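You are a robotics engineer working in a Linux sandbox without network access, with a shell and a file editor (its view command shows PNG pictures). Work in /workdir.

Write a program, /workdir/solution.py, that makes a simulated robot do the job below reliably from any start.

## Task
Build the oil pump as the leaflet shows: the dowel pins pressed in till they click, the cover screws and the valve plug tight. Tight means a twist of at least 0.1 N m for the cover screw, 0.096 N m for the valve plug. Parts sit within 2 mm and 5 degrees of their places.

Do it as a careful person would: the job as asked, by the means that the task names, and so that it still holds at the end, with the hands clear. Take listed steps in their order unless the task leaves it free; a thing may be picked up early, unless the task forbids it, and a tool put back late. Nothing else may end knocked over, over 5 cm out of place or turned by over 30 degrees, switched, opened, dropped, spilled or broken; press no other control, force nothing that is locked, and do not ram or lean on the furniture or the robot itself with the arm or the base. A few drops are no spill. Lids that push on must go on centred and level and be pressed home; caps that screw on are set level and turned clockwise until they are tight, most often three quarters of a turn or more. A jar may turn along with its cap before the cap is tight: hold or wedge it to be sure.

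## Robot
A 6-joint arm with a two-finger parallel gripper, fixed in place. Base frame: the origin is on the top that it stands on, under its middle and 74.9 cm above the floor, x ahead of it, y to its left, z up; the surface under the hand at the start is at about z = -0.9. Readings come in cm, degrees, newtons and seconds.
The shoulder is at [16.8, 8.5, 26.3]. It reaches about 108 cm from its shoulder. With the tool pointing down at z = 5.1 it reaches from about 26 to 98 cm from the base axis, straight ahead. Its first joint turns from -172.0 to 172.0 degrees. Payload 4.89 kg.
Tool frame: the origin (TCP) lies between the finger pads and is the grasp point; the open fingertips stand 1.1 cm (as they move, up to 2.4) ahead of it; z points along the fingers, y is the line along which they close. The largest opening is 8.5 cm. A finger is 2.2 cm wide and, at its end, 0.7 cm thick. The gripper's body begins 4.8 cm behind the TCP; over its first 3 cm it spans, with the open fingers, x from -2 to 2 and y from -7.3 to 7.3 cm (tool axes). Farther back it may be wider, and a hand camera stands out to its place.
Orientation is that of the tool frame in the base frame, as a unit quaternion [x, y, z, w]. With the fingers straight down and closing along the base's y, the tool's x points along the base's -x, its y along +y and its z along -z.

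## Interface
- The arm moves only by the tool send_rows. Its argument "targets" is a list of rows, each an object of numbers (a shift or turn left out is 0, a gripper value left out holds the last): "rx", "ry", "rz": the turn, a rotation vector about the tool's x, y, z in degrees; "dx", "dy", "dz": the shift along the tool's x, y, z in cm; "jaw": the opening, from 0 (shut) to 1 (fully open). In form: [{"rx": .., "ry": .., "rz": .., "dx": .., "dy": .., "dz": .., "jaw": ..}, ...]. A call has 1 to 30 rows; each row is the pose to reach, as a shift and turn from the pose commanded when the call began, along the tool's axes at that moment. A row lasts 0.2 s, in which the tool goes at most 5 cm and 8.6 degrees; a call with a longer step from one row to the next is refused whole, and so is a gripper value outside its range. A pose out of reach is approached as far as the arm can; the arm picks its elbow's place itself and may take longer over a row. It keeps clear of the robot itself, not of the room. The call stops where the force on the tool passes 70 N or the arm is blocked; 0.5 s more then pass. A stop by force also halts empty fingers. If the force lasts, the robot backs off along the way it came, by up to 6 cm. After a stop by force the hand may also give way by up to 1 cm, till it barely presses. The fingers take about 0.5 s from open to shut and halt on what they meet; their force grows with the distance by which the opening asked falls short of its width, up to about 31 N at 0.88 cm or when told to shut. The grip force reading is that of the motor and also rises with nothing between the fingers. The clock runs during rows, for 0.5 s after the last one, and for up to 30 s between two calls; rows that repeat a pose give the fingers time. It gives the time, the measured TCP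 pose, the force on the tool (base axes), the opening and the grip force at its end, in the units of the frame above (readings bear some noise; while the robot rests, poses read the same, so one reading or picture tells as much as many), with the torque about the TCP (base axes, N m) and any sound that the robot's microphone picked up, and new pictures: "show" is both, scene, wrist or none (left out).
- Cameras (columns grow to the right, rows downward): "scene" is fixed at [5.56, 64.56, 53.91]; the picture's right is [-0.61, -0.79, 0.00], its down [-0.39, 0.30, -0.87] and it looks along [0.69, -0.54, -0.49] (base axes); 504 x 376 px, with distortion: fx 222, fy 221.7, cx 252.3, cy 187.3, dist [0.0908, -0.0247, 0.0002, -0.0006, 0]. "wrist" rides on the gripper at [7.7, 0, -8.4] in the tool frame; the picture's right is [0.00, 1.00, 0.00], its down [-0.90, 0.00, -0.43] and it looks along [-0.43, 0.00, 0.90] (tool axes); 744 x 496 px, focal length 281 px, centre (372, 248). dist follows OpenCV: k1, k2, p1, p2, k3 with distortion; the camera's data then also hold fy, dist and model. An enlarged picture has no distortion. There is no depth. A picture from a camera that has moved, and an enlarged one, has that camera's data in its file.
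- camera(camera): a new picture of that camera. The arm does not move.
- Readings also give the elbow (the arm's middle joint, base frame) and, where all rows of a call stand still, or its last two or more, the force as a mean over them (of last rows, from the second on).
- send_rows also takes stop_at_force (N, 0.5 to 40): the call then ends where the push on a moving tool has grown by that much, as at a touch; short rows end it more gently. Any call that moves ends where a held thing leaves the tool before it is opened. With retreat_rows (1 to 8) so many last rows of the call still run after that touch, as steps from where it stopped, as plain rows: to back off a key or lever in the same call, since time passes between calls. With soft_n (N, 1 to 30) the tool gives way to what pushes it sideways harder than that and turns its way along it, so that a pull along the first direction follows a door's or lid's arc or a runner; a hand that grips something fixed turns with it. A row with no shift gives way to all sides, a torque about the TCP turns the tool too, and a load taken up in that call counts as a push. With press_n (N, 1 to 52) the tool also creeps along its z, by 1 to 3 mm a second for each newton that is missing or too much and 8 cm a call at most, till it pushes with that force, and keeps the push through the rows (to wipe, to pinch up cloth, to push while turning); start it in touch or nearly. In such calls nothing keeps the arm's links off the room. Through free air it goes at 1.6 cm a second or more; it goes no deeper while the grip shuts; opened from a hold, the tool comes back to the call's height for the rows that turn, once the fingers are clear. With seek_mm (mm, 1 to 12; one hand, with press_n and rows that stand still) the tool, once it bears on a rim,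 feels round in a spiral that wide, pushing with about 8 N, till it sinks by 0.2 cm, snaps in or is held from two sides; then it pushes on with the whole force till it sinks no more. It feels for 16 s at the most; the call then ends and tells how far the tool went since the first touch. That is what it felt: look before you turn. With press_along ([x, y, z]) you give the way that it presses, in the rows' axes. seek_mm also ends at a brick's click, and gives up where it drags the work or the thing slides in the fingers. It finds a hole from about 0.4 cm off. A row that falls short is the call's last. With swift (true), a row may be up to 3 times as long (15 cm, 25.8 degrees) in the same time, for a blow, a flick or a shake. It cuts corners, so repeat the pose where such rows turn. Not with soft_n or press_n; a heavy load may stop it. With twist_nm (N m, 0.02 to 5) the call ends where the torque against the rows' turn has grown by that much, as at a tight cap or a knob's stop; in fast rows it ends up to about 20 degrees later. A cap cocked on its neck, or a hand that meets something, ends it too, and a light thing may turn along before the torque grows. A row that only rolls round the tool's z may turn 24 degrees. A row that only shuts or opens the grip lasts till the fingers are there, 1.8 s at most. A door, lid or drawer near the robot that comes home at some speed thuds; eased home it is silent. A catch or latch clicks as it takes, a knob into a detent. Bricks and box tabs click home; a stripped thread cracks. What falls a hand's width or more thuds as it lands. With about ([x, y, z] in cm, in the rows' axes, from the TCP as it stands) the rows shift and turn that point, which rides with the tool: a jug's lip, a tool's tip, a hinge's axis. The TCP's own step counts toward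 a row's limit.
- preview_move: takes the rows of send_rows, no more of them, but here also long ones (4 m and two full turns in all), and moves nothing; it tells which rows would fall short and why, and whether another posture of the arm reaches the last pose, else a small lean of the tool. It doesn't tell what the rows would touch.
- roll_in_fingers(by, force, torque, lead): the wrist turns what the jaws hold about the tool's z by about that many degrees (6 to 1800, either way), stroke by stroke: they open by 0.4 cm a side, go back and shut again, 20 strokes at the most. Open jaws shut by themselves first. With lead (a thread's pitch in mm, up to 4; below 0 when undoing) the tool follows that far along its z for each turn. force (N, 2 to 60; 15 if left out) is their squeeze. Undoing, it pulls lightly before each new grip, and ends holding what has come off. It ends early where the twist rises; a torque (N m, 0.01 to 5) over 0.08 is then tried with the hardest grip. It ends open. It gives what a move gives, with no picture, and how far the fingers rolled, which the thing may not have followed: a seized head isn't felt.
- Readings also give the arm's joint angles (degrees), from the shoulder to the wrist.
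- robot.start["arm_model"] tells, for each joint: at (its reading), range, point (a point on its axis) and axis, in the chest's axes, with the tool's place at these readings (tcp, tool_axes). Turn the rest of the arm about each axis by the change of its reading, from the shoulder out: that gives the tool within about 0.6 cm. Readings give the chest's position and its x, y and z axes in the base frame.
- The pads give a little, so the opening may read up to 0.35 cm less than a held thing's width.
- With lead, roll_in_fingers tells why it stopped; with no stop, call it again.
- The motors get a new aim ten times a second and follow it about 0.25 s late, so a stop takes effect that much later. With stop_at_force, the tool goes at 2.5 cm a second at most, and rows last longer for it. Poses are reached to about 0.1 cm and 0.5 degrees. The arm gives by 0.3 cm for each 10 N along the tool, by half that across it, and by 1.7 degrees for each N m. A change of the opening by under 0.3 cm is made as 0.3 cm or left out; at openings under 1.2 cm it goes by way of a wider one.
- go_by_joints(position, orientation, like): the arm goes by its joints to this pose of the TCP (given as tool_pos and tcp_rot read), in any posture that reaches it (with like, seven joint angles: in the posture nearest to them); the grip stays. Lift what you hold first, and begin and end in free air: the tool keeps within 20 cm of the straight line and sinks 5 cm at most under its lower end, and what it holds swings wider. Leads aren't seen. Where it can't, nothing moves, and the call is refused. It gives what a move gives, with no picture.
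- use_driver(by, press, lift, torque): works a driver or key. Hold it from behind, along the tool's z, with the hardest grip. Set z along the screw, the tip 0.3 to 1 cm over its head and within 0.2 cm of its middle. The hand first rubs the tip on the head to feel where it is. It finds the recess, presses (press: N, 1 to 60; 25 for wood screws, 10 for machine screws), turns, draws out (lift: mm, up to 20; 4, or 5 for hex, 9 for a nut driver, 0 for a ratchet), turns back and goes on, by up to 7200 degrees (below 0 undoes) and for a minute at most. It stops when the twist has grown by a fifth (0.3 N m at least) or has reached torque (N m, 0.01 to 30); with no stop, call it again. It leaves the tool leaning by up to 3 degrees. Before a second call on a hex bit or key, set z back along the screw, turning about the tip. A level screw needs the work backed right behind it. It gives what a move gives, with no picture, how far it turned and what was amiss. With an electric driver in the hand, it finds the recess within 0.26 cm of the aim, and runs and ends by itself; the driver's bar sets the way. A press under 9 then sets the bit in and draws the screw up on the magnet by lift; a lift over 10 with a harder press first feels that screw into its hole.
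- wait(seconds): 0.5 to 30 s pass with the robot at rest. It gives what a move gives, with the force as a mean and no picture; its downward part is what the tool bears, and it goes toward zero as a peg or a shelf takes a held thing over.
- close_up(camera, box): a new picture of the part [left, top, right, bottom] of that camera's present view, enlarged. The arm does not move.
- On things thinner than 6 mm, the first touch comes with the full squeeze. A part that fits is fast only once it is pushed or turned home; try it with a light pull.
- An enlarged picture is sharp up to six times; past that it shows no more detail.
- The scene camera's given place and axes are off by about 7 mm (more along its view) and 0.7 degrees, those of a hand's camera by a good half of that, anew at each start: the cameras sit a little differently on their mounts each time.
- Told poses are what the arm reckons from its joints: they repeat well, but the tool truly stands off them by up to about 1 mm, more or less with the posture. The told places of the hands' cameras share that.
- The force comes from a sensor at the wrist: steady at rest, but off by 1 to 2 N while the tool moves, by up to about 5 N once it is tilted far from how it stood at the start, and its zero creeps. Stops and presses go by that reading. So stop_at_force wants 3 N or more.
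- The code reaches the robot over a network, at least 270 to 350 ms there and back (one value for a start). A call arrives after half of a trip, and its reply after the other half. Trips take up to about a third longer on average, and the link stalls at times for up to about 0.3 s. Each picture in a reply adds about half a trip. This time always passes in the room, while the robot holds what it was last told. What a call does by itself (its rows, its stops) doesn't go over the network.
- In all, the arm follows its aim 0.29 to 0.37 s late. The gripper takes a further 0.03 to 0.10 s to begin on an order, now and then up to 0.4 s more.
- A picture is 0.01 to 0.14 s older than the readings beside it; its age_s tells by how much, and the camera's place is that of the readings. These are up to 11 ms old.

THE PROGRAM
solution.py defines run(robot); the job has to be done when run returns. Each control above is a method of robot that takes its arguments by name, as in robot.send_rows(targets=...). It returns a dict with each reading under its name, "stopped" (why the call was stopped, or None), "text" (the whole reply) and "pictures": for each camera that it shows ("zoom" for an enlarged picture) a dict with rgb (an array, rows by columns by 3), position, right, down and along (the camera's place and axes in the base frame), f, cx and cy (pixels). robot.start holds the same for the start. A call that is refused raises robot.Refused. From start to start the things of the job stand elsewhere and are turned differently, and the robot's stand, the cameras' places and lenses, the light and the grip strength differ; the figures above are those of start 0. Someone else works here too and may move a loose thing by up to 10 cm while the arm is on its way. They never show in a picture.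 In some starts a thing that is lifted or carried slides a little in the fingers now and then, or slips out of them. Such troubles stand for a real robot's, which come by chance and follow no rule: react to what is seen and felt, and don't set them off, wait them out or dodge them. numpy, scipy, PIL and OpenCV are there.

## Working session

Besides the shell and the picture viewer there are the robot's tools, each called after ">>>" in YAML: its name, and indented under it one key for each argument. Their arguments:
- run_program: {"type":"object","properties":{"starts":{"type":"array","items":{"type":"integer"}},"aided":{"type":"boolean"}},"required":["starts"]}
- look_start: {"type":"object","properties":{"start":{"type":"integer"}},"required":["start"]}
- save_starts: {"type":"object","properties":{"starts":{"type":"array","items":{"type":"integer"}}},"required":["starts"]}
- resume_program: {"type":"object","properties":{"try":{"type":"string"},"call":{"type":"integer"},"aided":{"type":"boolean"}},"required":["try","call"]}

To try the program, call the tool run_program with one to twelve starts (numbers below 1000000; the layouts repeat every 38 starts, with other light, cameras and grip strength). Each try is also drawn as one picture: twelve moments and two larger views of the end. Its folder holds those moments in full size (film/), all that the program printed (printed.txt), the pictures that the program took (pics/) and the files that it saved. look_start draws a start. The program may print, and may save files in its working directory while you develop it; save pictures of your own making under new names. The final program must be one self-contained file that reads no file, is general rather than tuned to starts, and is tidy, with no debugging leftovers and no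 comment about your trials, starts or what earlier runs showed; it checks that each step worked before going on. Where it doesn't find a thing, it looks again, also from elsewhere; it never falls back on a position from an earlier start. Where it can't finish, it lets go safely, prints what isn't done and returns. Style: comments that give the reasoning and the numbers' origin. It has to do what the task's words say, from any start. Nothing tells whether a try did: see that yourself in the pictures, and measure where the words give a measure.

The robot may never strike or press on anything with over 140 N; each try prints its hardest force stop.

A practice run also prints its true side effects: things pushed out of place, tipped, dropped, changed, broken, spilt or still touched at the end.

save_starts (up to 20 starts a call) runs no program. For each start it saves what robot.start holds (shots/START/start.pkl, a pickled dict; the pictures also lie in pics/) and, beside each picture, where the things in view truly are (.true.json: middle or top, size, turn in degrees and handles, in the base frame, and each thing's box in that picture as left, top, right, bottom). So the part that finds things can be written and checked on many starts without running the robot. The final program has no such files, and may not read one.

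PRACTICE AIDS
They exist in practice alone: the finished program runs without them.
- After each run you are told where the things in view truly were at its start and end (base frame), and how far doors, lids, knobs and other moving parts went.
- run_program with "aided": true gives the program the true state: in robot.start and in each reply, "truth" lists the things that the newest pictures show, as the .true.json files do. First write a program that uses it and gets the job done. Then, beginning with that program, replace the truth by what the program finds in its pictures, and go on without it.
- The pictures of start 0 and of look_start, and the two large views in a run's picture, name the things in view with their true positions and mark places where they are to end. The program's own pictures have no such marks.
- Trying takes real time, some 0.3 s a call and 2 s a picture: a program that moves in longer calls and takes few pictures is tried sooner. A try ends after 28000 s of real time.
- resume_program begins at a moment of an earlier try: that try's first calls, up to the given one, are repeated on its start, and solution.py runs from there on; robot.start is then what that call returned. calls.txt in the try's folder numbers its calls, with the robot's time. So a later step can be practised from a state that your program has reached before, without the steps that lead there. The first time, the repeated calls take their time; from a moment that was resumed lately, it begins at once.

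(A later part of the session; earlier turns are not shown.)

>>> run_program:
  starts: [0,1,26]

```text
start 0: the program crashed; ended at 28 s after 22 calls; force stops 0; side effects: none; picture: runs/033_start0/film.png
truly, at the start (base frame, cm): outer rotor middle [73.5, -28.9, 3.2], turned 143.0 degrees; inner rotor middle [46.1, -8.0, 2.0], turned -86.0 degrees; pump cover middle [58.0, -32.4, 0.6], turned 138.0 degrees; relief plunger middle [30.5, 8.3, 0.1], turned -161.0 degrees; relief spring middle [40.3, 1.8, 0.2], turned 131.0 degrees; dowel pin middle [60.7, 2.5, -0.5], turned -45.0 degrees; cover screw middle [55.8, 28.5, -0.5], turned 174.0 degrees; cover screw middle [31.1, 21.6, -0.5], turned -179.0 degrees; cover screw middle [28.3, 19.6, -0.5], turned 87.0 degrees; valve plug middle [53.3, 16.6, 0.2], turned -84.0 degrees; leaflet middle [32.8, -36.0, 12.4], turned 143.0 degrees; stubby screwdriver middle [33.5, -3.5, 4.7], turned -123.0 degrees; screwdriver stand middle [33.7, -3.2, 1.2], turned 142.0 degrees
truly, at the end (base frame, cm): outer rotor middle [73.5, -28.9, 3.2], turned 143.0 degrees; inner rotor middle [46.1, -8.0, 2.0], turned -86.0 degrees; pump cover middle [58.0, -32.4, 0.6], turned 138.0 degrees; relief plunger middle [30.5, 8.3, 0.1], turned -161.0 degrees; relief spring middle [40.3, 1.8, 0.2], turned 131.0 degrees; dowel pin middle [60.7, 2.5, -0.5], turned -45.0 degrees; dowel pin middle [64.7, -8.9, 0.0], turned 41.0 degrees; valve plug middle [53.3, 16.6, 0.2], turned -84.0 degrees; stubby screwdriver middle [33.5, -3.5, 4.7], turned -123.0 degrees; screwdriver stand middle [33.7, -3.2, 1.2], turned 142.0 degrees
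solution.py:1336: RuntimeWarning: divide by zero encountered in log
  papers = [np.log(ndimage.grey_closing(view.rgb.min(2), 9) + 15) for view in views]
Traceback (most recent call last):
  File "solution.py", line 2264, in run
    _run(robot); log('END cpu',round(time.process_time()))
    ~~~~^^^^^^^
  File "solution.py", line 2135, in run
    builder.persist(*steps[0])
    ~~~~~~~~~~~~~~~^^^^^^^^^^^
  File "solution.py", line 2159, in <lambda>
    old=getattr(cls,name); setattr(cls,name,lambda s,*a,**k:f(old,s,*a,**k))
                                                            ~^^^^^^^^^^^^^^
  File "solution.py", line 2197, in _
    return old(s,name,st)
  File "solution.py", line 1944, in persist
    return step()
  File "solution.py", line 2195, in st
    try: return step()
                ~~~~^^
  File "solution.py", line 1953, in survey
    self.scout.survey()
    ~~~~~~~~~~~~~~~~~^^
  File "solution.py", line 1364, in survey
    views = self.find_pump() + self.find_leaflet()
                               ~~~~~~~~~~~~~~~~~^^
  File "solution.py", line 1406, in find_leaflet
    pose = refine(LEAFLET.shape, views, leaflet_in(views, side), [2, 3, 4], (1.5, 1, 0.7))
                                        ~~~~~~~~~~^^^^^^^^^^^^^
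  File "solution.py", line 1342, in leaflet_in
    contrast = view.sample(paper, within) - view.sample(paper, without)
               ~~~~~~~~~~~^^^^^^^^^^^^^^^
  File "solution.py", line 603, in sample
    return values_at(image, self.project(points) / shrunk)
  File "solution.py", line 553, in values_at
    return np.float32(cv2.remap(image, np.float32(pixels), None, cv2.INTER_LINEAR,
                      ~~~~~~~~~^^^^^^^^^^^^^^^^^^^^^^^^^^^^^^^^^^^^^^^^^^^^^^^^^^^
cv2.error: OpenCV(4.12.0) /io/opencv/modules/imgproc/src/imgwarp.cpp:1807: error: (-215:Assertion failed) ifunc != 0 in function 'remap'

start 1: the program crashed; ended at 29 s after 22 calls; force stops 0; side effects: none; picture: runs/033_start1/film.png
truly, at the start (base frame, cm): outer rotor middle [81.2, -27.8, 3.3], turned 161.0 degrees; inner rotor middle [51.0, -21.8, 2.1], turned -93.0 degrees; pump cover middle [67.2, -39.0, 0.7], turned -143.0 degrees; relief plunger middle [32.6, -4.0, 0.2], turned 143.0 degrees; relief spring middle [44.2, -18.4, 0.3], turned -158.0 degrees; dowel pin middle [33.3, 1.0, -0.4], turned 140.0 degrees; dowel pin middle [47.8, 24.9, -0.4], turned 95.0 degrees; cover screw middle [58.8, 3.7, -0.4], turned 138.0 degrees; valve plug middle [62.7, 19.0, 0.3], turned -118.0 degrees; screw block middle [44.9, 7.9, 0.1], turned 132.0 degrees; stubby screwdriver middle [39.7, -9.0, 4.8], turned -124.0 degrees; screwdriver stand middle [39.9, -8.7, 1.3], turned 141.0 degrees
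truly, at the end (base frame, cm): outer rotor middle [81.2, -27.8, 3.3], turned 161.0 degrees; inner rotor middle [51.0, -21.8, 2.1], turned -93.0 degrees; pump cover middle [67.2, -39.0, 0.7], turned -143.0 degrees; relief plunger middle [32.6, -4.0, 0.2], turned 143.0 degrees; relief spring middle [44.2, -18.4, 0.3], turned -158.0 degrees; dowel pin middle [33.3, 1.0, -0.4], turned 140.0 degrees; cover screw middle [58.8, 3.7, -0.4], turned 138.0 degrees; cover screw middle [25.7, 13.4, -0.4], turned -91.0 degrees; stubby screwdriver middle [39.7, -9.0, 4.8], turned -124.0 degrees; screw block middle [44.9, 7.9, 0.1], turned 132.0 degrees; screwdriver stand middle [39.9, -8.7, 1.3], turned 141.0 degrees
solution.py:1336: RuntimeWarning: divide by zero encountered in log
  papers = [np.log(ndimage.grey_closing(view.rgb.min(2), 9) + 15) for view in views]
Traceback (most recent call last):
  File "solution.py", line 2264, in run
    _run(robot); log('END cpu',round(time.process_time()))
    ~~~~^^^^^^^
  File "solution.py", line 2135, in run
    builder.persist(*steps[0])
    ~~~~~~~~~~~~~~~^^^^^^^^^^^
  File "solution.py", line 2159, in <lambda>
    old=getattr(cls,name); setattr(cls,name,lambda s,*a,**k:f(old,s,*a,**k))
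                                                            ~^^^^^^^^^^^^^^
  File "solution.py", line 2197, in _
    return old(s,name,st)
  File "solution.py", line 1944, in persist
    return step()
  File "solution.py", line 2195, in st
    try: return step()
                ~~~~^^
  File "solution.py", line 1953, in survey
    self.scout.survey()
    ~~~~~~~~~~~~~~~~~^^
  File "solution.py", line 1364, in survey
    views = self.find_pump() + self.find_leaflet()
                               ~~~~~~~~~~~~~~~~~^^
  File "solution.py", line 1406, in find_leaflet
    pose = refine(LEAFLET.shape, views, leaflet_in(views, side), [2, 3, 4], (1.5, 1, 0.7))
                                        ~~~~~~~~~~^^^^^^^^^^^^^
  File "solution.py", line 1342, in leaflet_in
    contrast = view.sample(paper, within) - view.sample(paper, without)
               ~~~~~~~~~~~^^^^^^^^^^^^^^^
  File "solution.py", line 603, in sample
    return values_at(image, self.project(points) / shrunk)
  File "solution.py", line 553, in values_at
    return np.float32(cv2.remap(image, np.float32(pixels), None, cv2.INTER_LINEAR,
                      ~~~~~~~~~^^^^^^^^^^^^^^^^^^^^^^^^^^^^^^^^^^^^^^^^^^^^^^^^^^^
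cv2.error: OpenCV(4.12.0) /io/opencv/modules/imgproc/src/imgwarp.cpp:1807: error: (-215:Assertion failed) ifunc != 0 in function 'remap'

start 26: the program crashed; ended at 28 s after 22 calls; force stops 0; side effects: none; picture: runs/033_start26/film.png
truly, at the start (base frame, cm): outer rotor middle [33.2, -82.3, 3.1], turned 95.0 degrees; inner rotor middle [36.9, -44.8, 1.6], turned -45.0 degrees; pump cover middle [19.6, -68.9, 0.5], turned -75.0 degrees; relief plunger middle [54.3, -51.1, 0.0], turned -177.0 degrees; relief spring middle [53.4, -58.8, 0.1], turned 113.0 degrees; dowel pin middle [29.3, -55.6, -0.6], turned 104.0 degrees; dowel pin middle [49.3, -55.5, -0.6], turned -124.0 degrees; cover screw middle [49.1, -61.3, -0.6], turned 94.0 degrees; cover screw middle [25.0, -31.4, -0.6], turned -178.0 degrees; cover screw middle [20.3, -58.9, -0.6], turned 75.0 degrees; valve plug middle [56.8, -36.9, 0.1], turned 97.0 degrees; stubby screwdriver middle [23.6, -39.8, 4.6], turned -141.0 degrees; screw block middle [42.0, -34.0, -0.1], turned 84.0 degrees; screwdriver stand middle [23.9, -39.6, 1.1], turned 124.0 degrees
truly, at the end (base frame, cm): outer rotor middle [33.2, -82.3, 3.1], turned 95.0 degrees; inner rotor middle [36.9, -44.8, 1.6], turned -45.0 degrees; pump cover middle [19.6, -68.9, 0.5], turned -75.0 degrees; relief plunger middle [54.3, -51.1, 0.0], turned -177.0 degrees; dowel pin middle [29.3, -55.6, -0.6], turned 104.0 degrees; dowel pin middle [49.3, -55.5, -0.6], turned -124.0 degrees; cover screw middle [49.1, -61.3, -0.6], turned 94.0 degrees; cover screw middle [25.0, -31.4, -0.6], turned -178.0 degrees; cover screw middle [20.3, -58.9, -0.6], turned 75.0 degrees; valve plug middle [56.8, -36.9, 0.1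], turned 97.0 degrees; stubby screwdriver middle [23.6, -39.8, 4.6], turned -141.0 degrees; screw block middle [42.0, -34.0, -0.1], turned 84.0 degrees; screwdriver stand middle [23.9, -39.6, 1.1], turned 124.0 degrees
Traceback (most recent call last):
  File "solution.py", line 2264, in run
    _run(robot); log('END cpu',round(time.process_time()))
    ~~~~^^^^^^^
  File "solution.py", line 2135, in run
    builder.persist(*steps[0])
    ~~~~~~~~~~~~~~~^^^^^^^^^^^
  File "solution.py", line 2159, in <lambda>
    old=getattr(cls,name); setattr(cls,name,lambda s,*a,**k:f(old,s,*a,**k))
                                                            ~^^^^^^^^^^^^^^
  File "solution.py", line 2197, in _
    return old(s,name,st)
  File "solution.py", line 1944, in persist
    return step()
  File "solution.py", line 2195, in st
    try: return step()
                ~~~~^^
  File "solution.py", line 1953, in survey
    self.scout.survey()
    ~~~~~~~~~~~~~~~~~^^
  File "solution.py", line 1364, in survey
    views = self.find_pump() + self.find_leaflet()
                               ~~~~~~~~~~~~~~~~~^^
  File "solution.py", line 1406, in find_leaflet
    pose = refine(LEAFLET.shape, views, leaflet_in(views, side), [2, 3, 4], (1.5, 1, 0.7))
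                                        ~~~~~~~~~~^^^^^^^^^^^^^
  File "solution.py", line 1342, in leaflet_in
    contrast = view.sample(paper, within) - view.sample(paper, without)
               ~~~~~~~~~~~^^^^^^^^^^^^^^^
  File "solution.py", line 603, in sample
    return values_at(image, self.project(points) / shrunk)
  File "solution.py", line 553, in values_at
    return np.float32(cv2.remap(image, np.float32(pixels), None, cv2.INTER_LINEAR,
                      ~~~~~~~~~^^^^^^^^^^^^^^^^^^^^^^^^^^^^^^^^^^^^^^^^^^^^^^^^^^^
cv2.error: OpenCV(4.12.0) /io/opencv/modules/imgproc/src/imgwarp.cpp:1807: error: (-215:Assertion failed) ifunc != 0 in function 'remap'
```

```bash
cd /workdir && wc -l src/*.py exp/dbg*.py && cat src/00_head.py src/10_arm.py
```

```text
   141 src/00_head.py
   264 src/10_arm.py
   134 src/20_shapes.py
   247 src/30_vision.py
   237 src/40_things.py
   143 src/50_scout.py
   127 src/52_match.py
   261 src/55_survey.py
   181 src/60_grasp.py
   169 src/70_handle.py
   236 src/80_build.py
    44 exp/dbg.py
    80 exp/dbg2.py
  2264 total
"""Builds the oil pump in the leaflet's order: outer rotor, inner rotor, two dowel pins, cover,
three cover screws, relief plunger, relief spring, valve plug.

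Only the hand camera is used, since the room's camera may stand metres away. Its mount is
calibrated on the pump body. Every thing is found by fitting an edge model to several pictures,
and every grasp and path is checked against what was found. Lengths are in cm, angles in degrees,
forces in N. The sizes of the parts and of the hand were measured in enlarged pictures.
"""
import functools
import itertools
from contextlib import suppress
from dataclasses import dataclass

import cv2
import numpy as np
from numpy.lib.stride_tricks import sliding_window_view
from scipy import ndimage
from scipy.optimize import least_squares
from scipy.spatial import ConvexHull
from scipy.spatial.transform import Rotation


class Setback(Exception):
    """A step did not work out; whoever catches this looks again and tries anew."""


class NoWay(Setback):
    """The arm cannot get to a pose; it has not moved."""


class Lost(Exception):
    """The job cannot be finished."""


# ------------------------------------------------------------------------------------------------
# Geometry. A pose is a 4 x 4 matrix in the base frame.
# ------------------------------------------------------------------------------------------------

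X, Y, UP = np.eye(3)


def length(v):
    return np.linalg.norm(v, axis=-1)


def dot(a, b):
    return (a * b).sum(-1)


def unit(v):
    v = np.asarray(v, float)
    return v / np.maximum(length(v), 1e-12)[..., None]


def polar(radius, angle, z=0.0):
    return np.array([radius * np.cos(np.radians(angle)), radius * np.sin(np.radians(angle)), z])


def heading(v):
    return float(np.degrees(np.arctan2(v[1], v[0])))


def angle_between(a, b):
    return float(np.degrees(np.arccos(np.clip(unit(a) @ unit(b), -1, 1))))


def wrap(angle, period=360.0):
    return (angle + period / 2) % period - period / 2


def frame(position=(0, 0, 0), rotation=None):
    pose = np.eye(4)
    pose[:3, 3] = position
    if rotation is not None:
        pose[:3, :3] = rotation
    return pose


def shift(x=0.0, y=0.0, z=0.0):
    return frame((x, y, z))


def turn(axis, angle=1.0):
    return frame(rotation=cv2.Rodrigues(np.radians(np.asarray(axis, float) * angle))[0])


def turn_vector(pose):
    return np.degrees(Rotation.from_matrix(pose[:3, :3]).as_rotvec())


def inverse(pose):
    return frame(-pose[:3, :3].T @ pose[:3, 3], pose[:3, :3].T)


def place_of(pose):
    return pose[..., :3, 3]


def axis_of(pose):
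    return pose[..., :3, 2]


def carried(pose, points):
    """The points of a frame in the frame above it; several poses give several sets of points."""
    origin = place_of(pose) if pose.ndim == 2 else place_of(pose)[:, None]
    return np.asarray(points, float) @ np.swapaxes(pose[..., :3, :3], -1, -2) + origin


def apart(a, b):
    return length(place_of(a) - place_of(b))


def turned_by(a, b):
    return length(turn_vector(inverse(a) @ b))


def moved(pose, by):
    return frame(by) @ pose


def level(position, yaw):
    return frame(position) @ turn(UP, yaw)


def hand_down(position, yaw, tilt=0.0):
    """The fingers point down with the camera's side toward yaw; a positive tilt raises that side."""
    return level(position, yaw) @ turn(X, 180) @ turn(Y, tilt)


def blend(a, b, share):
    """The pose that lies this share of the straight way from a to b."""
    rotation = a @ turn(turn_vector(inverse(a) @ b), share)
    return frame(place_of(a) + share * (place_of(b) - place_of(a)), rotation[:3, :3])


def straight(a, b, step=4.0, step_angle=7.0):
    """Poses from a to b, without a; the default steps keep under a row's 5 cm and 8.6 degrees."""
    count = int(np.ceil(max(1, apart(a, b) / step, turned_by(a, b) / step_angle)))
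    return [blend(a, b, (i + 1) / count) for i in range(count)]


# ------------------------------------------------------------------------------------------------
# The arm and the hand
# ------------------------------------------------------------------------------------------------

# The lengths are those of robot.start["arm_model"]. The ranges keep a few degrees inside the true
# ones, off the wrist's singular postures, and under the 159 degrees at which the elbow is halted.
SHOULDER = np.array([6.0, 0.0, 26.3])
UPPER_ARM, FOREARM, SIDE_STEP, WRIST_LINK, HAND_LENGTH = 42.5, 39.22, 13.4, 10.0, 24.21
JOINT_RANGES = np.array([(-165, 165), (-90, 107), (10, 157.5), (-60, 268), (20, 160), (-171, 171)])
CAMERA = frame((7.725, -0.036, -8.472), np.c_[Y, (-0.90274, 0, -0.43019), (-0.43019, 0, 0.90274)])
FULL_OPENING = 8.5
PAD_WIDTH, PAD_LENGTH = 2.2, 3.75


def joints_for(poses):
    """The joint angles for tool poses, in the posture of the start; NaN where out of reach."""
    axis = axis_of(poses)
    wrist = place_of(poses) - HAND_LENGTH * axis - SHOULDER
    with np.errstate(invalid="ignore"):
        pan = np.arctan2(wrist @ Y, wrist @ X) - np.arcsin(SIDE_STEP / length(wrist[..., :2]))
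        ahead = np.stack([np.cos(pan), np.sin(pan), 0 * pan], -1)
        pitch = np.arctan2(-dot(axis, ahead), -axis @ UP)
        link = ahead * np.cos(pitch)[..., None] - UP * np.sin(pitch)[..., None]
        out, up = dot(wrist - WRIST_LINK * link, ahead), (wrist - WRIST_LINK * link) @ UP
        elbow = np.arccos((out ** 2 + up ** 2 - UPPER_ARM ** 2 - FOREARM ** 2)
                          / (2 * UPPER_ARM * FOREARM))
        lean = np.arctan2(out, up) - np.arctan2(FOREARM * np.sin(elbow),
                                                UPPER_ARM + FOREARM * np.cos(elbow))
        swivel = np.arccos(dot(axis, np.cross(UP, ahead)))
        roll = np.arctan2(dot(link, poses[..., :3, 1]), -dot(link, poses[..., :3, 0]))
        joints = np.degrees(np.stack([pan, lean, elbow, lean + elbow - pitch, swivel, roll], -1))
        within = ((joints >= JOINT_RANGES[:, 0]) & (joints <= JOINT_RANGES[:, 1])).all(-1)
    return np.where(within[..., None], joints, np.nan)


def pose_for(joints):
    pan, lean, elbow, wrist, swivel, roll = joints
    return (level(SHOULDER, pan) @ turn(Y, lean) @ shift(z=UPPER_ARM) @ turn(Y, elbow)
            @ shift(z=FOREARM) @ turn(Y, -wrist) @ shift(WRIST_LINK, SIDE_STEP)
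            @ turn(X, 90 - swivel) @ turn(Y, 180) @ turn(UP, roll) @ shift(z=HAND_LENGTH))


def reachable(poses):
    return ~np.isnan(joints_for(poses)[..., 0])


def arm_points(joints):
    """Points on the undersides of balls, 6.8 cm in radius, that enclose the arm's links."""
    pan, lean, elbow, wrist = np.radians(joints.T[:4, :, None])
    ahead = np.cos(pan) * X + np.sin(pan) * Y
    upper, fore, link = (size * (np.sin(angle) * ahead + np.cos(angle) * UP) for size, angle in (
        (UPPER_ARM, lean), (FOREARM, lean + elbow), (WRIST_LINK, lean + elbow - wrist + np.pi / 2)))
    side = SIDE_STEP * np.cross(UP, ahead)
    centres = [start + share * way
               for start, way, count in ((side, upper, 7), (upper, fore, 7),
                                         (upper + fore, side, 3), (upper + fore + side, link, 3))
               for share in np.linspace(0, 1, count)]
    ball = [polar(6.8 * np.cos(dip), angle, -6.8 * np.sin(dip))
            for dip, step in ((0, 30), (0.5, 30), (1, 45), (np.pi / 2, 360))
            for angle in range(0, 360, step)]
    return (SHOULDER + np.stack(centres, 1)[:, :, None] + ball).reshape(len(joints), -1, 3)


def fingertip(opening):
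    """How far the fingertips stand ahead of the TCP: they swing on links 5.715 cm long."""
    return np.sqrt(5.715 ** 2 - (opening / 2 - 0.52) ** 2) - 3.26


def fingertips(opening):
    """Points along the front edges of the two pads."""
    return np.array(list(itertools.product(np.linspace(-0.5, 0.5, 19) * PAD_WIDTH,
                                           (-opening / 2, opening / 2), [fingertip(opening)])))


def hand_boxes(opening):
    """The hand as boxes in the tool frame: one corner, the opposite one, the room to be left."""
    tip, half = fingertip(opening), opening / 2
    finger = [((-PAD_WIDTH / 2, half, tip - PAD_LENGTH), (PAD_WIDTH / 2, half + 0.7, tip), 0.0),
              ((-0.7, half + 0.7, tip - 4.0), (0.7, half + 1.3, tip - 0.65), 0.05),   # bracket
              ((-1.4, half + 0.2, tip - 5.5), (1.4, half + 3.2, tip - 3.75), 0.2),    # knuckle
              ((-2.0, 0.0, -9.5), (2.0, 7.3, -4.0), 0.3)]                             # links
    other = np.array([1, -1, 1])
    return ([(np.array(a), np.array(b), room) for a, b, room in finger]
            + [(other * a, other * b, room) for a, b, room in finger]
            + [(np.array([-5.4, -1.3, -12.2]), np.array([9.7, 1.3, -8.2]), 0.8),      # camera
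               (np.array([-3.7, -3.7, -20.0]), np.array([3.7, 3.7, -9.5]), 0.5)])     # body


@functools.lru_cache(maxsize=None)
def hand_points(opening, coarse=False):
    """Points all over the hand's boxes, set more closely on the fingers; or their corners only."""
    points = []
    for a, b, room in hand_boxes(opening):
        low, high = np.minimum(a, b) - room, np.maximum(a, b) + room
        counts = np.ceil((high - low) / (99 if coarse else min(0.55 + 3 * room, 1.9))).astype(int) + 1
        grid = np.array(list(itertools.product(*map(np.linspace, low, high, counts))))
        points.append(grid[((grid == low) | (grid == high)).any(1)])
    return np.vstack(points + [fingertips(opening)])


class Arm:
    """Moves the arm by poses. Rows count from the pose last commanded, which is tracked as aim."""

    def __init__(self, robot):
        self.robot = robot
        self.sounds = ""
        self.note(robot.start)
        self.aim = self.pose

    def note(self, reply):
        self.reply = reply
        self.pose = frame(reply["tool_pos"], Rotation.from_quat(reply["tcp_rot"]).as_matrix())
        self.force = np.array(reply["ft_force"])
        self.opening = reply["opening"]
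        self.sounds += str(reply.get("heard") or "")

    def rows(self, poses):
        steps = [inverse(self.aim) @ pose for pose in poses]
        return [dict(zip(("dx", "dy", "dz", "rx", "ry", "rz"),
                         np.r_[place_of(step), turn_vector(step)].tolist())) for step in steps]

    def follow(self, poses, opening=None, **stops):
        """Goes through the poses; gives the reason if that ended early."""
        for first in range(0, len(poses), 30):
            part = poses[first:first + 30]
            jaw = {} if opening is None else {"jaw": float(np.clip(opening / FULL_OPENING, 0, 1))}
            self.note(self.robot.send_rows(targets=[row | jaw for row in self.rows(part)], **stops))
            ended = self.reply["stopped"] or ("out of reach" in self.reply["text"] and "out of reach")
            self.aim = self.pose if ended else part[-1]
            if ended:
                return ended
        return None

    def glide(self, poses, opening=None):
        """Moves through free air. At rest there, the reading tells the commanded pose to within
        the motors' steps of about 1 mm, so half of a small difference goes into aim."""
        ended = self.follow(poses + poses[-1:], opening)
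        if ended:
            raise Setback(f"a move ended early: {ended}")
        self.aim = blend(self.aim, self.pose, 1.0 if apart(self.aim, self.pose) > 0.13 else 0.5)

    def go(self, pose, step=4.0):
        self.glide(straight(self.aim, pose, step))

    def lift(self, height):
        self.go(raised(self.aim, height), step=1.0)

    def feel(self, pose, force, step=0.15):
        """Creeps toward the pose; true if something touched on the way."""
        ended = self.follow(straight(self.aim, pose, step) + [pose], stop_at_force=force)
        if ended and "force" not in ended:
            raise Setback(f"a move ended early: {ended}")
        return bool(ended)

    def set_jaws(self, opening):
        self.follow([self.aim], opening)

    def roll(self, angle, opening=None, **stops):
        """Sets the jaws, then turns about the fingers' axis in rows of 20 degrees at most. After a
        stop only the turn is taken from the reading, as the hand gives way under load."""
        start, count = self.aim, int(np.ceil(abs(angle) / 20))
        ended = self.follow([start @ turn(UP, angle * min(k / count, 1)) for k in range(count + 2)],
                            opening, **stops)
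        if ended:
            self.aim = start @ turn(UP, turn_vector(inverse(start) @ self.pose)[2])
        return ended

    def would_reach(self, poses):
        """Asks the robot itself, which alone knows where the arm would meet its own body."""
        picks = np.unique(np.linspace(len(poses) - 1, 0, 30).astype(int))
        try:
            reply = self.robot.preview_move(targets=self.rows([poses[i] for i in picks]))
        except self.robot.Refused:
            return False
        return "would fall short" not in reply["text"]


def raised(pose, height):
    """The pose lifted; at the rim of the arm's reach it is also drawn toward the middle of that."""
    offset = (place_of(pose) - SHOULDER) * (1, 1, 0)
    inward = unit(offset) * np.sign(55 - length(offset))
    tries = [moved(pose, height * (UP + slant * inward)) for slant in (0, 0.1, 0.2, 0.35, 0.6)]
    return tries[int(np.argmax(reachable(np.array(tries))))]


# ------------------------------------------------------------------------------------------------
# Keeping clear of things
# ------------------------------------------------------------------------------------------------

TRAVEL_ROOM, TRAVEL_HEIGHT = 2.0, 1.6  # left round and over every thing while the hand travels


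class Terrain:
    """The height of whatever stands on the bench, on a grid of 1 mm, each solid widened by room."""

    CELLS = 1150  # to each side of the base: a little more than the arm reaches

    def __init__(self, floor, solids, room):
        self.grid = np.full((2 * self.CELLS,) * 2, floor, np.float32)
        for points in sorted(solids, key=lambda solid: solid[:, 2].max()):
            outline = cv2.convexHull(np.int32((points[:, :2] * 10 + self.CELLS) * 16))
            top = float(points[:, 2].max())
            cv2.fillConvexPoly(self.grid, outline, top, shift=4)
            if room:
                cv2.polylines(self.grid, [outline], True, top, round(20 * room), shift=4)

    def height(self, points):
        cells = np.rint(points[..., :2] * 10).astype(np.int32) + self.CELLS
        cells = np.clip(cells, 0, 2 * self.CELLS - 1)
        return self.grid[cells[..., 1], cells[..., 0]]

    def gap(self, points):
        return (points[..., 2] - self.height(points)).min(-1)

    def clearance(self, poses, opening, load=(), coarse=False):
        """For each tool pose, how far the hand, its load and the arm stay above everything; minus
        infinity where the pose is out of reach. The coarse check is quick but may be too hopeful."""
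        poses = np.reshape(poses, (-1, 4, 4))
        joints = joints_for(poses)
        within = np.flatnonzero(~np.isnan(joints[:, 0]))
        points = np.vstack([hand_points(round(opening, 1), coarse), *load])
        gaps = np.full(len(poses), -np.inf)
        for some in np.array_split(within, len(within) * len(points) // 50000 + 1):
            gaps[some] = self.gap(carried(poses[some], points))
            if len(some) and not coarse:
                gaps[some] = np.minimum(gaps[some], self.gap(arm_points(joints[some])))
        return gaps


def sweep(start, goal):
    """Poses along the straight way in joint space, which keeps every joint in its range. Where
    that way sags, it is lifted."""
    first, last = joints_for(start), joints_for(goal)
    if np.isnan([first, last]).any():
        return None
    count = 1
    while True:
        shares = np.linspace(0, 1, count + 1)
        poses = np.array([pose_for(first + share * (last - first)) for share in shares])
        poses[:, 2, 3] = np.maximum(poses[:, 2, 3], np.interp(shares, (0, 1), poses[[0, -1], 2, 3]))
        excess = max(max(apart(a, b) / 4.2, turned_by(a, b) / 7.8) for a, b in zip(poses, poses[1:]))
        if excess <= 1:
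            return list(poses[1:])
        count = int(np.ceil(count * excess))


def route(start, goal, terrain, opening, load=()):
    """Straight up, across at the least height that clears everything, straight down.

    Nothing on the bench overhangs, so going up from a free pose and down to one is free too."""
    points = np.vstack([hand_points(round(opening, 1)), *load])
    lows = [carried(pose, points)[:, 2].min() for pose in (start, goal)]
    for height in min(lows) + np.arange(0, 46, 2.5):
        up, over = (raised(pose, max(0, height - low)) for pose, low in zip((start, goal), lows))
        across = sweep(up, over)
        if across is None:
            continue
        between = [blend(a, b, 0.5) for a, b in zip([up] + across, across)]
        if terrain.clearance([up] + across + between, opening, load).min() > TRAVEL_HEIGHT - 0.2:
            return ((straight(start, up, 3) if height > lows[0] else []) + across
                    + (straight(over, goal, 3) if height > lows[1] else []))
    return None
```

```bash
cd /workdir && cat src/20_shapes.py src/30_vision.py
```

```text
# ------------------------------------------------------------------------------------------------
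# Edge models
# ------------------------------------------------------------------------------------------------

def circle(radius, centre=(0, 0), count=40):
    angles = np.linspace(0, 2 * np.pi, count, endpoint=False)
    return np.c_[np.cos(angles), np.sin(angles)] * radius + np.asarray(centre)[:2]


def rectangle(size_x, size_y, centre=(0, 0)):
    return np.array([[1, -1], [1, 1], [-1, 1], [-1, -1]]) * [size_x / 2, size_y / 2] + centre


def inset(outline, by):
    """A counter-clockwise outline with each of its sides moved inward."""
    sides = unit(np.roll(outline, -1, 0) - outline)
    inward = np.c_[-sides[:, 1], sides[:, 0]]
    before = np.roll(inward, 1, 0)
    return outline + by * (inward + before) / (1 + (inward * before).sum(1))[:, None]


class Shape:
    """A thing's edges, as points with their direction and the normals of the two faces there."""

    def __init__(self, spacing):
        self.spacing = spacing
        self._edges, self._lofts = [], []
        self._solid, self._lowest = None, -np.inf

    def loft(self, levels, creases=None, cornered=False, hollow=False):
        """Adds a body through the levels (z, outline), from the bottom up.

        creases gives, for each level, how surely its rim shows inside the silhouette;
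        cornered says that the upright edges show too; a hollow loft is a hole."""
        rings = np.array([np.c_[outline, np.full(len(outline), z)] for z, outline in levels])
        sides = np.roll(rings, -1, 1) - rings
        faces = unit(np.cross(sides[:-1] + sides[1:], rings[1:] - rings[:-1]))
        cap = np.tile(UP, (1, rings.shape[1], 1))
        faces = np.concatenate([-cap, -faces if hollow else faces, cap])
        for k, crease in enumerate(np.ones(len(rings)) if creases is None else creases):
            run = np.r_[0, np.cumsum(length(sides[k]))]
            count = max(8, round(run[-1] / self.spacing))
            along = (np.arange(count) + 0.5) * run[-1] / count
            i = np.searchsorted(run, along) - 1
            way = unit(sides[k][i])
            self._edges.append(np.c_[rings[k][i] + way * (along - run[i])[:, None], way,
                                     faces[k][i], faces[k + 1][i], np.full(count, crease)])
        for k in range(0 if hollow else len(rings) - 1):
            rise = rings[k + 1] - rings[k]
            count = round(length(rise).mean() / self.spacing)
            for share in (np.arange(count) + 0.5) / max(count, 1):
                self._edges.append(np.c_[rings[k] + share * rise, unit(rise), faces[k + 1],
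                                         np.roll(faces[k + 1], 1, 0),
                                         np.full(len(rise), float(cornered))])
        self._lofts.append((rings, hollow))
        return self

    def turned(self, profile, creases=None, centre=(0, 0), hollow=False):
        return self.loft([(z, circle(r, centre)) for z, r in profile], creases, hollow=hollow)

    def hole(self, centre, z, radius, chamfer):
        return self.turned([(z - chamfer, radius), (z, radius + chamfer)], None, centre, True)

    def drawn(self, outline, z):
        """Adds a line on a level face."""
        return self.loft([(z, outline)], hollow=True)

    def solids(self):
        """Convex slices that together enclose the shape, each as its corner points."""
        return [np.vstack(rings[k:k + 2]) for rings, hollow in self._lofts if not hollow
                for k in range(len(rings) - 1)]

    def corners(self):
        return np.vstack([np.vstack(rings) for rings, _ in self._lofts])

    def size(self):
        return length(self.corners).max()

    @functools.lru_cache(maxsize=None)
    def template(self, eye):
        """A hundred of the edges seen from eye, a rounded place in the shape's own frame."""
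        edges = self.edges(np.eye(4), eye)
        picks = np.linspace(0, len(edges[0]) - 1, min(len(edges[0]), 100)).astype(int)
        return [column[picks] for column in edges]

    @functools.lru_cache(maxsize=None)
    def above(self, z):
        """The shape without its edges below z, for a part that is sunk in a hole."""
        part = Shape(self.spacing)
        part._lofts, part._edges, part._lowest = self._lofts, self._edges, z
        return part

    def _prepare(self):
        """Fills a grid with the bodies, by which edges that the thing itself hides are told."""
        self._edges = np.vstack(self._edges)
        points = self._edges[:, :3]
        self._cell = np.ptp(points, axis=0).max() / 150
        self._corner = points.min(0) - 3 * self._cell
        size = (np.ptp(points, axis=0) / self._cell).astype(int) + 7
        grid = np.zeros(size[::-1], np.uint8)
        for rings, hollow in self._lofts:
            heights = rings[:, 0, 2]
            for layer, z in enumerate(self._corner[2] + self._cell * np.arange(size[2])):
                if heights[0] < z <= heights[-1]:
                    k = np.searchsorted(heights, z) - 1
                    share = (z - heights[k]) / (heights[k + 1] - heights[k])
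                    ring = rings[k] + share * (rings[k + 1] - rings[k]) - self._corner
                    cv2.fillPoly(grid[layer], [np.int32(ring[:, :2] / self._cell * 16)],
                                 0 if hollow else 1, shift=4)
        self._solid = ndimage.binary_erosion(grid).T
        self._edges = self._edges[points[:, 2] >= self._lowest]
        self._steps = np.geomspace(3, 130, 22) * self._cell

    def edges(self, pose, eye):
        """Points, directions (both in the shape's frame) and weights of the edges seen from eye."""
        if self._solid is None:
            self._prepare()
        eye = carried(inverse(pose), eye)
        sight = eye - self._edges[:, :3]
        first = np.einsum("ij,ij->i", sight, self._edges[:, 6:9]) > 0
        second = np.einsum("ij,ij->i", sight, self._edges[:, 9:12]) > 0
        weight = np.where(first != second, 1.0, self._edges[:, 12] * first)
        edges, sight, weight = self._edges[weight > 0], unit(sight[weight > 0]), weight[weight > 0]
        weight = weight * length(np.cross(edges[:, 3:6], sight))
        rays = edges[:, None, :3] + sight[:, None] * self._steps[:, None]
        cells = np.rint((rays - self._corner) / self._cell).astype(int)
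        cells = np.clip(cells, 0, np.array(self._solid.shape) - 1)
        seen = ~self._solid[cells[..., 0], cells[..., 1], cells[..., 2]].any(1) & (weight > 0.15)
        return edges[seen, :3], edges[seen, 3:6], weight[seen]


# ------------------------------------------------------------------------------------------------
# Pictures, and fitting edge models to them
# ------------------------------------------------------------------------------------------------

DIRECTIONS = 12  # edge directions that a template tells apart, 15 degrees each


def nudged(pose, change):
    """The pose turned (change[:3]) and shifted (change[3:]) along its own axes."""
    return pose @ frame(change[3:6], turn(change[:3])[:3, :3])


def values_at(image, pixels):
    return np.float32(cv2.remap(image, np.float32(pixels), None, cv2.INTER_LINEAR,
                                borderMode=cv2.BORDER_REPLICATE))


class View:
    """One picture of the hand camera, with the camera's pose corrected by the mount's error."""

    def __init__(self, picture, mount, hand=None):
        self.rgb = np.ascontiguousarray(picture["rgb"], np.uint8)
        self._pyramid = [self.rgb]
        self.told = frame(picture["position"],
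                          np.c_[picture["right"], picture["down"], picture["along"]])
        self.focal = picture["f"]
        self.centre = np.array([picture["cx"], picture["cy"]]) - 0.5  # as array indices
        self.remount(mount)
        self.usable = np.ones(self.rgb.shape[:2], np.uint8)
        for corners in hand or []:  # the links of the hand, which hide what lies behind them
            self.paint(self.usable, corners, 0)

    def paint(self, mask, solid, value):
        pixels = np.clip(self.project(solid), -2e4, 2e4)
        cv2.fillConvexPoly(mask, cv2.convexHull(np.int32(pixels)), value)

    def remount(self, mount):
        self.pose = self.told @ mount
        self.eye = place_of(self.pose)

    def project(self, points, pose=None):
        pose = self.pose if pose is None else pose
        local = (np.asarray(points, float) - pose[:3, 3]) @ pose[:3, :3]
        return self.centre + self.focal * local[..., :2] / np.maximum(local[..., 2:], 0.1)

    def ray(self, pixel):
        return unit(self.pose[:3, :3] @ np.r_[(np.asarray(pixel) - self.centre) / self.focal, 1])

    def on_level(self, pixel, z):
        ray = self.ray(pixel)
        return self.eye + ray * (z - self.eye[2]) / ray[2]

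    def scale_at(self, point):
        """Pixels per cm."""
        return self.focal / ((point - self.eye) @ axis_of(self.pose))

    def shows(self, points):
        pixels = np.rint(self.project(points)).astype(int)
        inside = np.clip(pixels, 3, np.array(self.usable.shape[::-1]) - 4)
        return (inside == pixels).all(-1) & (self.usable[inside[..., 1], inside[..., 0]] > 0)

    def sample(self, image, points, shrunk=1):
        """The values of the picture, or of an image made from it, at a 2-D array of points."""
        return values_at(image, self.project(points) / shrunk)

    def colours(self, points, spacing):
        """The colours at points that lie so many pixels apart, each a mean over about as many."""
        halvings = max(0, round(np.log2(spacing)))
        while len(self._pyramid) <= halvings:
            self._pyramid.append(cv2.pyrDown(self._pyramid[-1]))
        return self.sample(self._pyramid[halvings], points, 2 ** halvings)


def edge_field(rgb, usable, blur=0.9):
    """Twice the direction of the colour gradient, as a complex number whose size goes from 0 in
    plain grain to 1 on any clear edge, so that light and contrast do not matter."""
    energy = field = brightness = 0
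    for channel in cv2.split(rgb):
        channel = cv2.GaussianBlur(np.float32(channel), (0, 0), blur)
        slope = (cv2.Scharr(channel, -1, 1, 0) + 1j * cv2.Scharr(channel, -1, 0, 1)) / 32
        energy += np.abs(slope) ** 2
        field += slope ** 2
        brightness += channel / 3
    grain = float(np.percentile(energy[usable], 30)) if usable.any() else 1.0
    return field / (energy + 10 * grain + (0.035 * (brightness + 25)) ** 2) * usable


class TopView:
    """A view redrawn on a level plane, in which a level shift of a thing is a plain shift."""

    def __init__(self, view, origin, reach, scale):
        self.view, self.origin, self.scale = view, origin, scale
        self.from_base = inverse(origin)
        self.eye = carried(self.from_base, view.eye)
        self.half = np.ceil(np.broadcast_to(reach, 2) * scale).astype(int)
        xs, ys = np.meshgrid(*(np.arange(-h, h + 1) / scale for h in self.half))
        self.points = carried(origin, np.dstack([xs, ys, 0 * xs]))
        self.rgb = view.colours(self.points, view.focal / length(self.eye) / scale)
        self.usable = ndimage.binary_erosion(view.shows(self.points), iterations=2)

    def pixel(self, points):
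        points = carried(self.from_base, points)
        flat = self.eye + (points - self.eye) * self.eye[2] / (self.eye[2] - points[..., 2:])
        return flat[..., :2] * self.scale + self.half

    def responses(self):
        """For each direction, how well each pixel agrees with an edge of that direction."""
        field = edge_field(self.rgb, self.usable)
        size = np.abs(field)
        maps = []
        for k in range(DIRECTIONS):
            agree = (field * np.exp(-2j * np.pi * k / DIRECTIONS)).real / (size + 1e-6)
            exact = np.float32(size * np.maximum(agree, 0) ** 2)
            maps.append(0.6 * cv2.dilate(exact, np.ones((3, 3))) + 0.4 * exact)
        maps = np.array(maps)
        return maps - 0.5 * maps.mean(0)  # clutter, which agrees with any direction, counts less


def search(shape, views, origin, reach, scale, attitudes, keep=6):
    """The best poses of a shape within reach (x, y) of the level frame origin, as (score, pose).

    attitudes lists (rotation, heights): each rotation is tried at its heights above origin."""
    reach = np.broadcast_to(reach, 2)
    tallest = max(max(np.abs(heights)) for _, heights in attitudes)
    tops = [TopView(view, origin, 1.1 * reach + 1.6 * shape.size + tallest + 0.5, scale)
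            for view in views]
    responses = [top.responses() for top in tops]
    xs, ys = (np.arange(-int(r * scale), int(r * scale) + 1) / scale for r in reach)
    found = []
    for rotation, heights in attitudes:
        pose = origin @ shift(z=np.mean(heights)) @ rotation
        total = np.zeros((len(heights), len(ys), len(xs)), np.float32)
        for top, response in zip(tops, responses):
            sight = unit(carried(inverse(pose), top.view.eye))
            points, ways, weights = shape.template(tuple(4 * np.rint(8 * sight)))
            pixels = top.pixel(carried(pose, points))
            tangent = top.pixel(carried(pose, points + 0.01 * ways)) - pixels
            normal = np.arctan2(tangent[:, 0], -tangent[:, 1])
            direction = np.rint(normal / np.pi * DIRECTIONS).astype(int) % DIRECTIONS
            ends = top.pixel(carried(origin, [[[xs[i], ys[i], z] for i in (0, -1)] for z in heights]))
            low = np.floor(ends.min((0, 1))).astype(int)
            window = np.ceil(ends.max((0, 1))).astype(int) - low + 1
            windows = sliding_window_view(response, window[::-1], (1, 2))
            at = np.rint(pixels - top.pixel(place_of(pose))).astype(int) + low
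            at = np.clip(at, 0, np.array(windows.shape[2:0:-1]) - 1)
            scores = np.tensordot(np.float32(weights / weights.sum()),
                                  windows[direction, at[:, 1], at[:, 0]], 1)
            for k, (first, last) in enumerate(ends - low + 0.5):
                rows = np.linspace(first[1], last[1], len(ys)).astype(int)
                total[k] += scores[rows][:, np.linspace(first[0], last[0], len(xs)).astype(int)]
        k, row, column = np.unravel_index(total.argmax(), total.shape)
        found.append((total.max() / len(views), origin @ shift(xs[column], ys[row], heights[k]) @ rotation))
    best = []
    for score, pose in sorted(found, key=lambda item: -item[0]):
        if all(apart(pose, other) > 6 / scale or turned_by(pose, other) > 17 for _, other in best):
            best.append((score, pose))
        if len(best) == keep:
            break
    return best


def find_edges(view, shape, pose, within):
    """Looks across each model edge, within so many cm, for the nearest clear edge in the picture.

    Gives the model points, the pixels found, the edges' normals in the picture, the model's
    weights and how clear each find is (0 to 1)."""
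    points, ways, weights = shape.edges(pose, view.eye)
    shown = view.shows(carried(pose, points))
    points, ways, weights = points[shown], ways[shown], weights[shown]
    pixels = view.project(carried(pose, points))
    if not len(points):
        return points, pixels, pixels, weights, weights
    tangent = unit(view.project(carried(pose, points + 0.01 * ways)) - pixels)
    normal = np.c_[-tangent[:, 1], tangent[:, 0]]
    span = max(2.0, within * view.scale_at(place_of(pose)))
    offsets = np.arange(-np.ceil(span) - 4, np.ceil(span) + 5)
    line = pixels[:, None] + offsets[:, None] * normal[:, None]
    strips = [values_at(view.rgb, line + aside * tangent[:, None]) for aside in (-3, -1.5, 0, 1.5, 3)]
    strip = np.mean(strips, 0)
    slope = length(ndimage.gaussian_filter1d(strip, 1.1, axis=1, order=1))
    askew = length(ndimage.gaussian_filter1d(strips[4] + strips[3] - strips[1] - strips[0], 1.1, axis=1)) / 9
    floor = 2.5 * np.percentile(slope, 15).clip(0, 0.6) + 0.012 * (strip.mean(2) + 25)
    clear = slope ** 2 / (slope ** 2 + floor ** 2 + 4 * askew ** 2)
    peak = (slope >= np.roll(slope, 1, 1)) & (slope > np.roll(slope, -1, 1)) & (np.abs(offsets) <= span + 0.5)
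    merit = peak * clear * slope ** 0.25 * np.exp(-(offsets / span) ** 2)
    row, k = np.arange(len(points)), merit.argmax(1).clip(1, len(offsets) - 2)
    before, at, after = slope[row, k - 1], slope[row, k], slope[row, k + 1]
    offset = offsets[k] + (0.5 * (before - after) / np.minimum(before - 2 * at + after, -1e-6)).clip(-1, 1)
    return points, pixels + offset[:, None] * normal, normal, weights, clear[row, k] * peak[row, k]


LEVEL_FREEDOM = [2, 3, 4, 5]   # of (turn about x, y, z, shift along x, y, z): a thing that stands
SHIFT_FREEDOM = [3, 4, 5]
ROUND_FREEDOM = [0, 1, 3, 4, 5]
FULL_FREEDOM = [0, 1, 2, 3, 4, 5]


def refine(shape, views, pose, freedom, ranges=(0.16, 0.1, 0.06, 0.04, 0.04), stiffness=1.0,
           with_mount=False):
    """Moves the pose till the model's edges lie on the pictures' edges (robust Gauss-Newton).

    A high stiffness leaves as it is what the pictures hardly tell, like the depth in a single one.
    With with_mount, the camera's mount is fitted too and the views are corrected for it."""
    free = list(freedom) + (list(range(6, 12)) if with_mount else [])
    for within in ranges:
        finds = [find_edges(view, shape, pose, within) for view in views]
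        trust = np.concatenate([weights * clear for *_, weights, clear in finds])
        if trust.sum() < 8:
            break

        def misses(change):
            trial = nudged(pose, change)
            return np.concatenate([
                ((view.project(carried(trial, points), nudged(view.pose, change[6:])) - pixels)
                 * normal).sum(1) / view.scale_at(place_of(pose))
                for view, (points, pixels, normal, _, _) in zip(views, finds)])

        miss = misses(np.zeros(12))
        slopes = np.array([(misses(np.eye(12)[i] * 1e-3) - miss) / 1e-3 for i in free]).T
        damping = np.diag([2e-5 if i % 6 < 3 else 2e-2 for i in free]) * stiffness
        step = np.zeros(len(free))
        for tolerance in (1.0, 0.5, 0.35, 0.35):
            weight = trust / (1 + ((miss + slopes @ step) / (tolerance * within)) ** 2) ** 2
            step = -np.linalg.solve(slopes.T @ (slopes * weight[:, None]) + damping,
                                    slopes.T @ (weight * miss))
        change = np.zeros(12)
        change[free] = step
        pose = nudged(pose, change)
        if with_mount:
            mount = nudged(np.linalg.inv(views[0].told) @ views[0].pose, change[6:])
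            for view in views:
                view.remount(mount)
    return pose


def agreement(shape, views, pose, within=0.035):
    """The share of the model's edges that the pictures show at their places."""
    got = wanted = 0.0
    for view in views:
        points, pixels, _, weights, clear = find_edges(view, shape, pose, within)
        span = max(1.5, within * view.scale_at(place_of(pose)))
        miss = length(pixels - view.project(carried(pose, points))) / span
        got += (weights * clear * np.exp(-miss ** 4)).sum()
        wanted += max(weights.sum(), 0.6 * shape.edges(pose, view.eye)[2].sum())
    return got / max(wanted, 1e-6)
```

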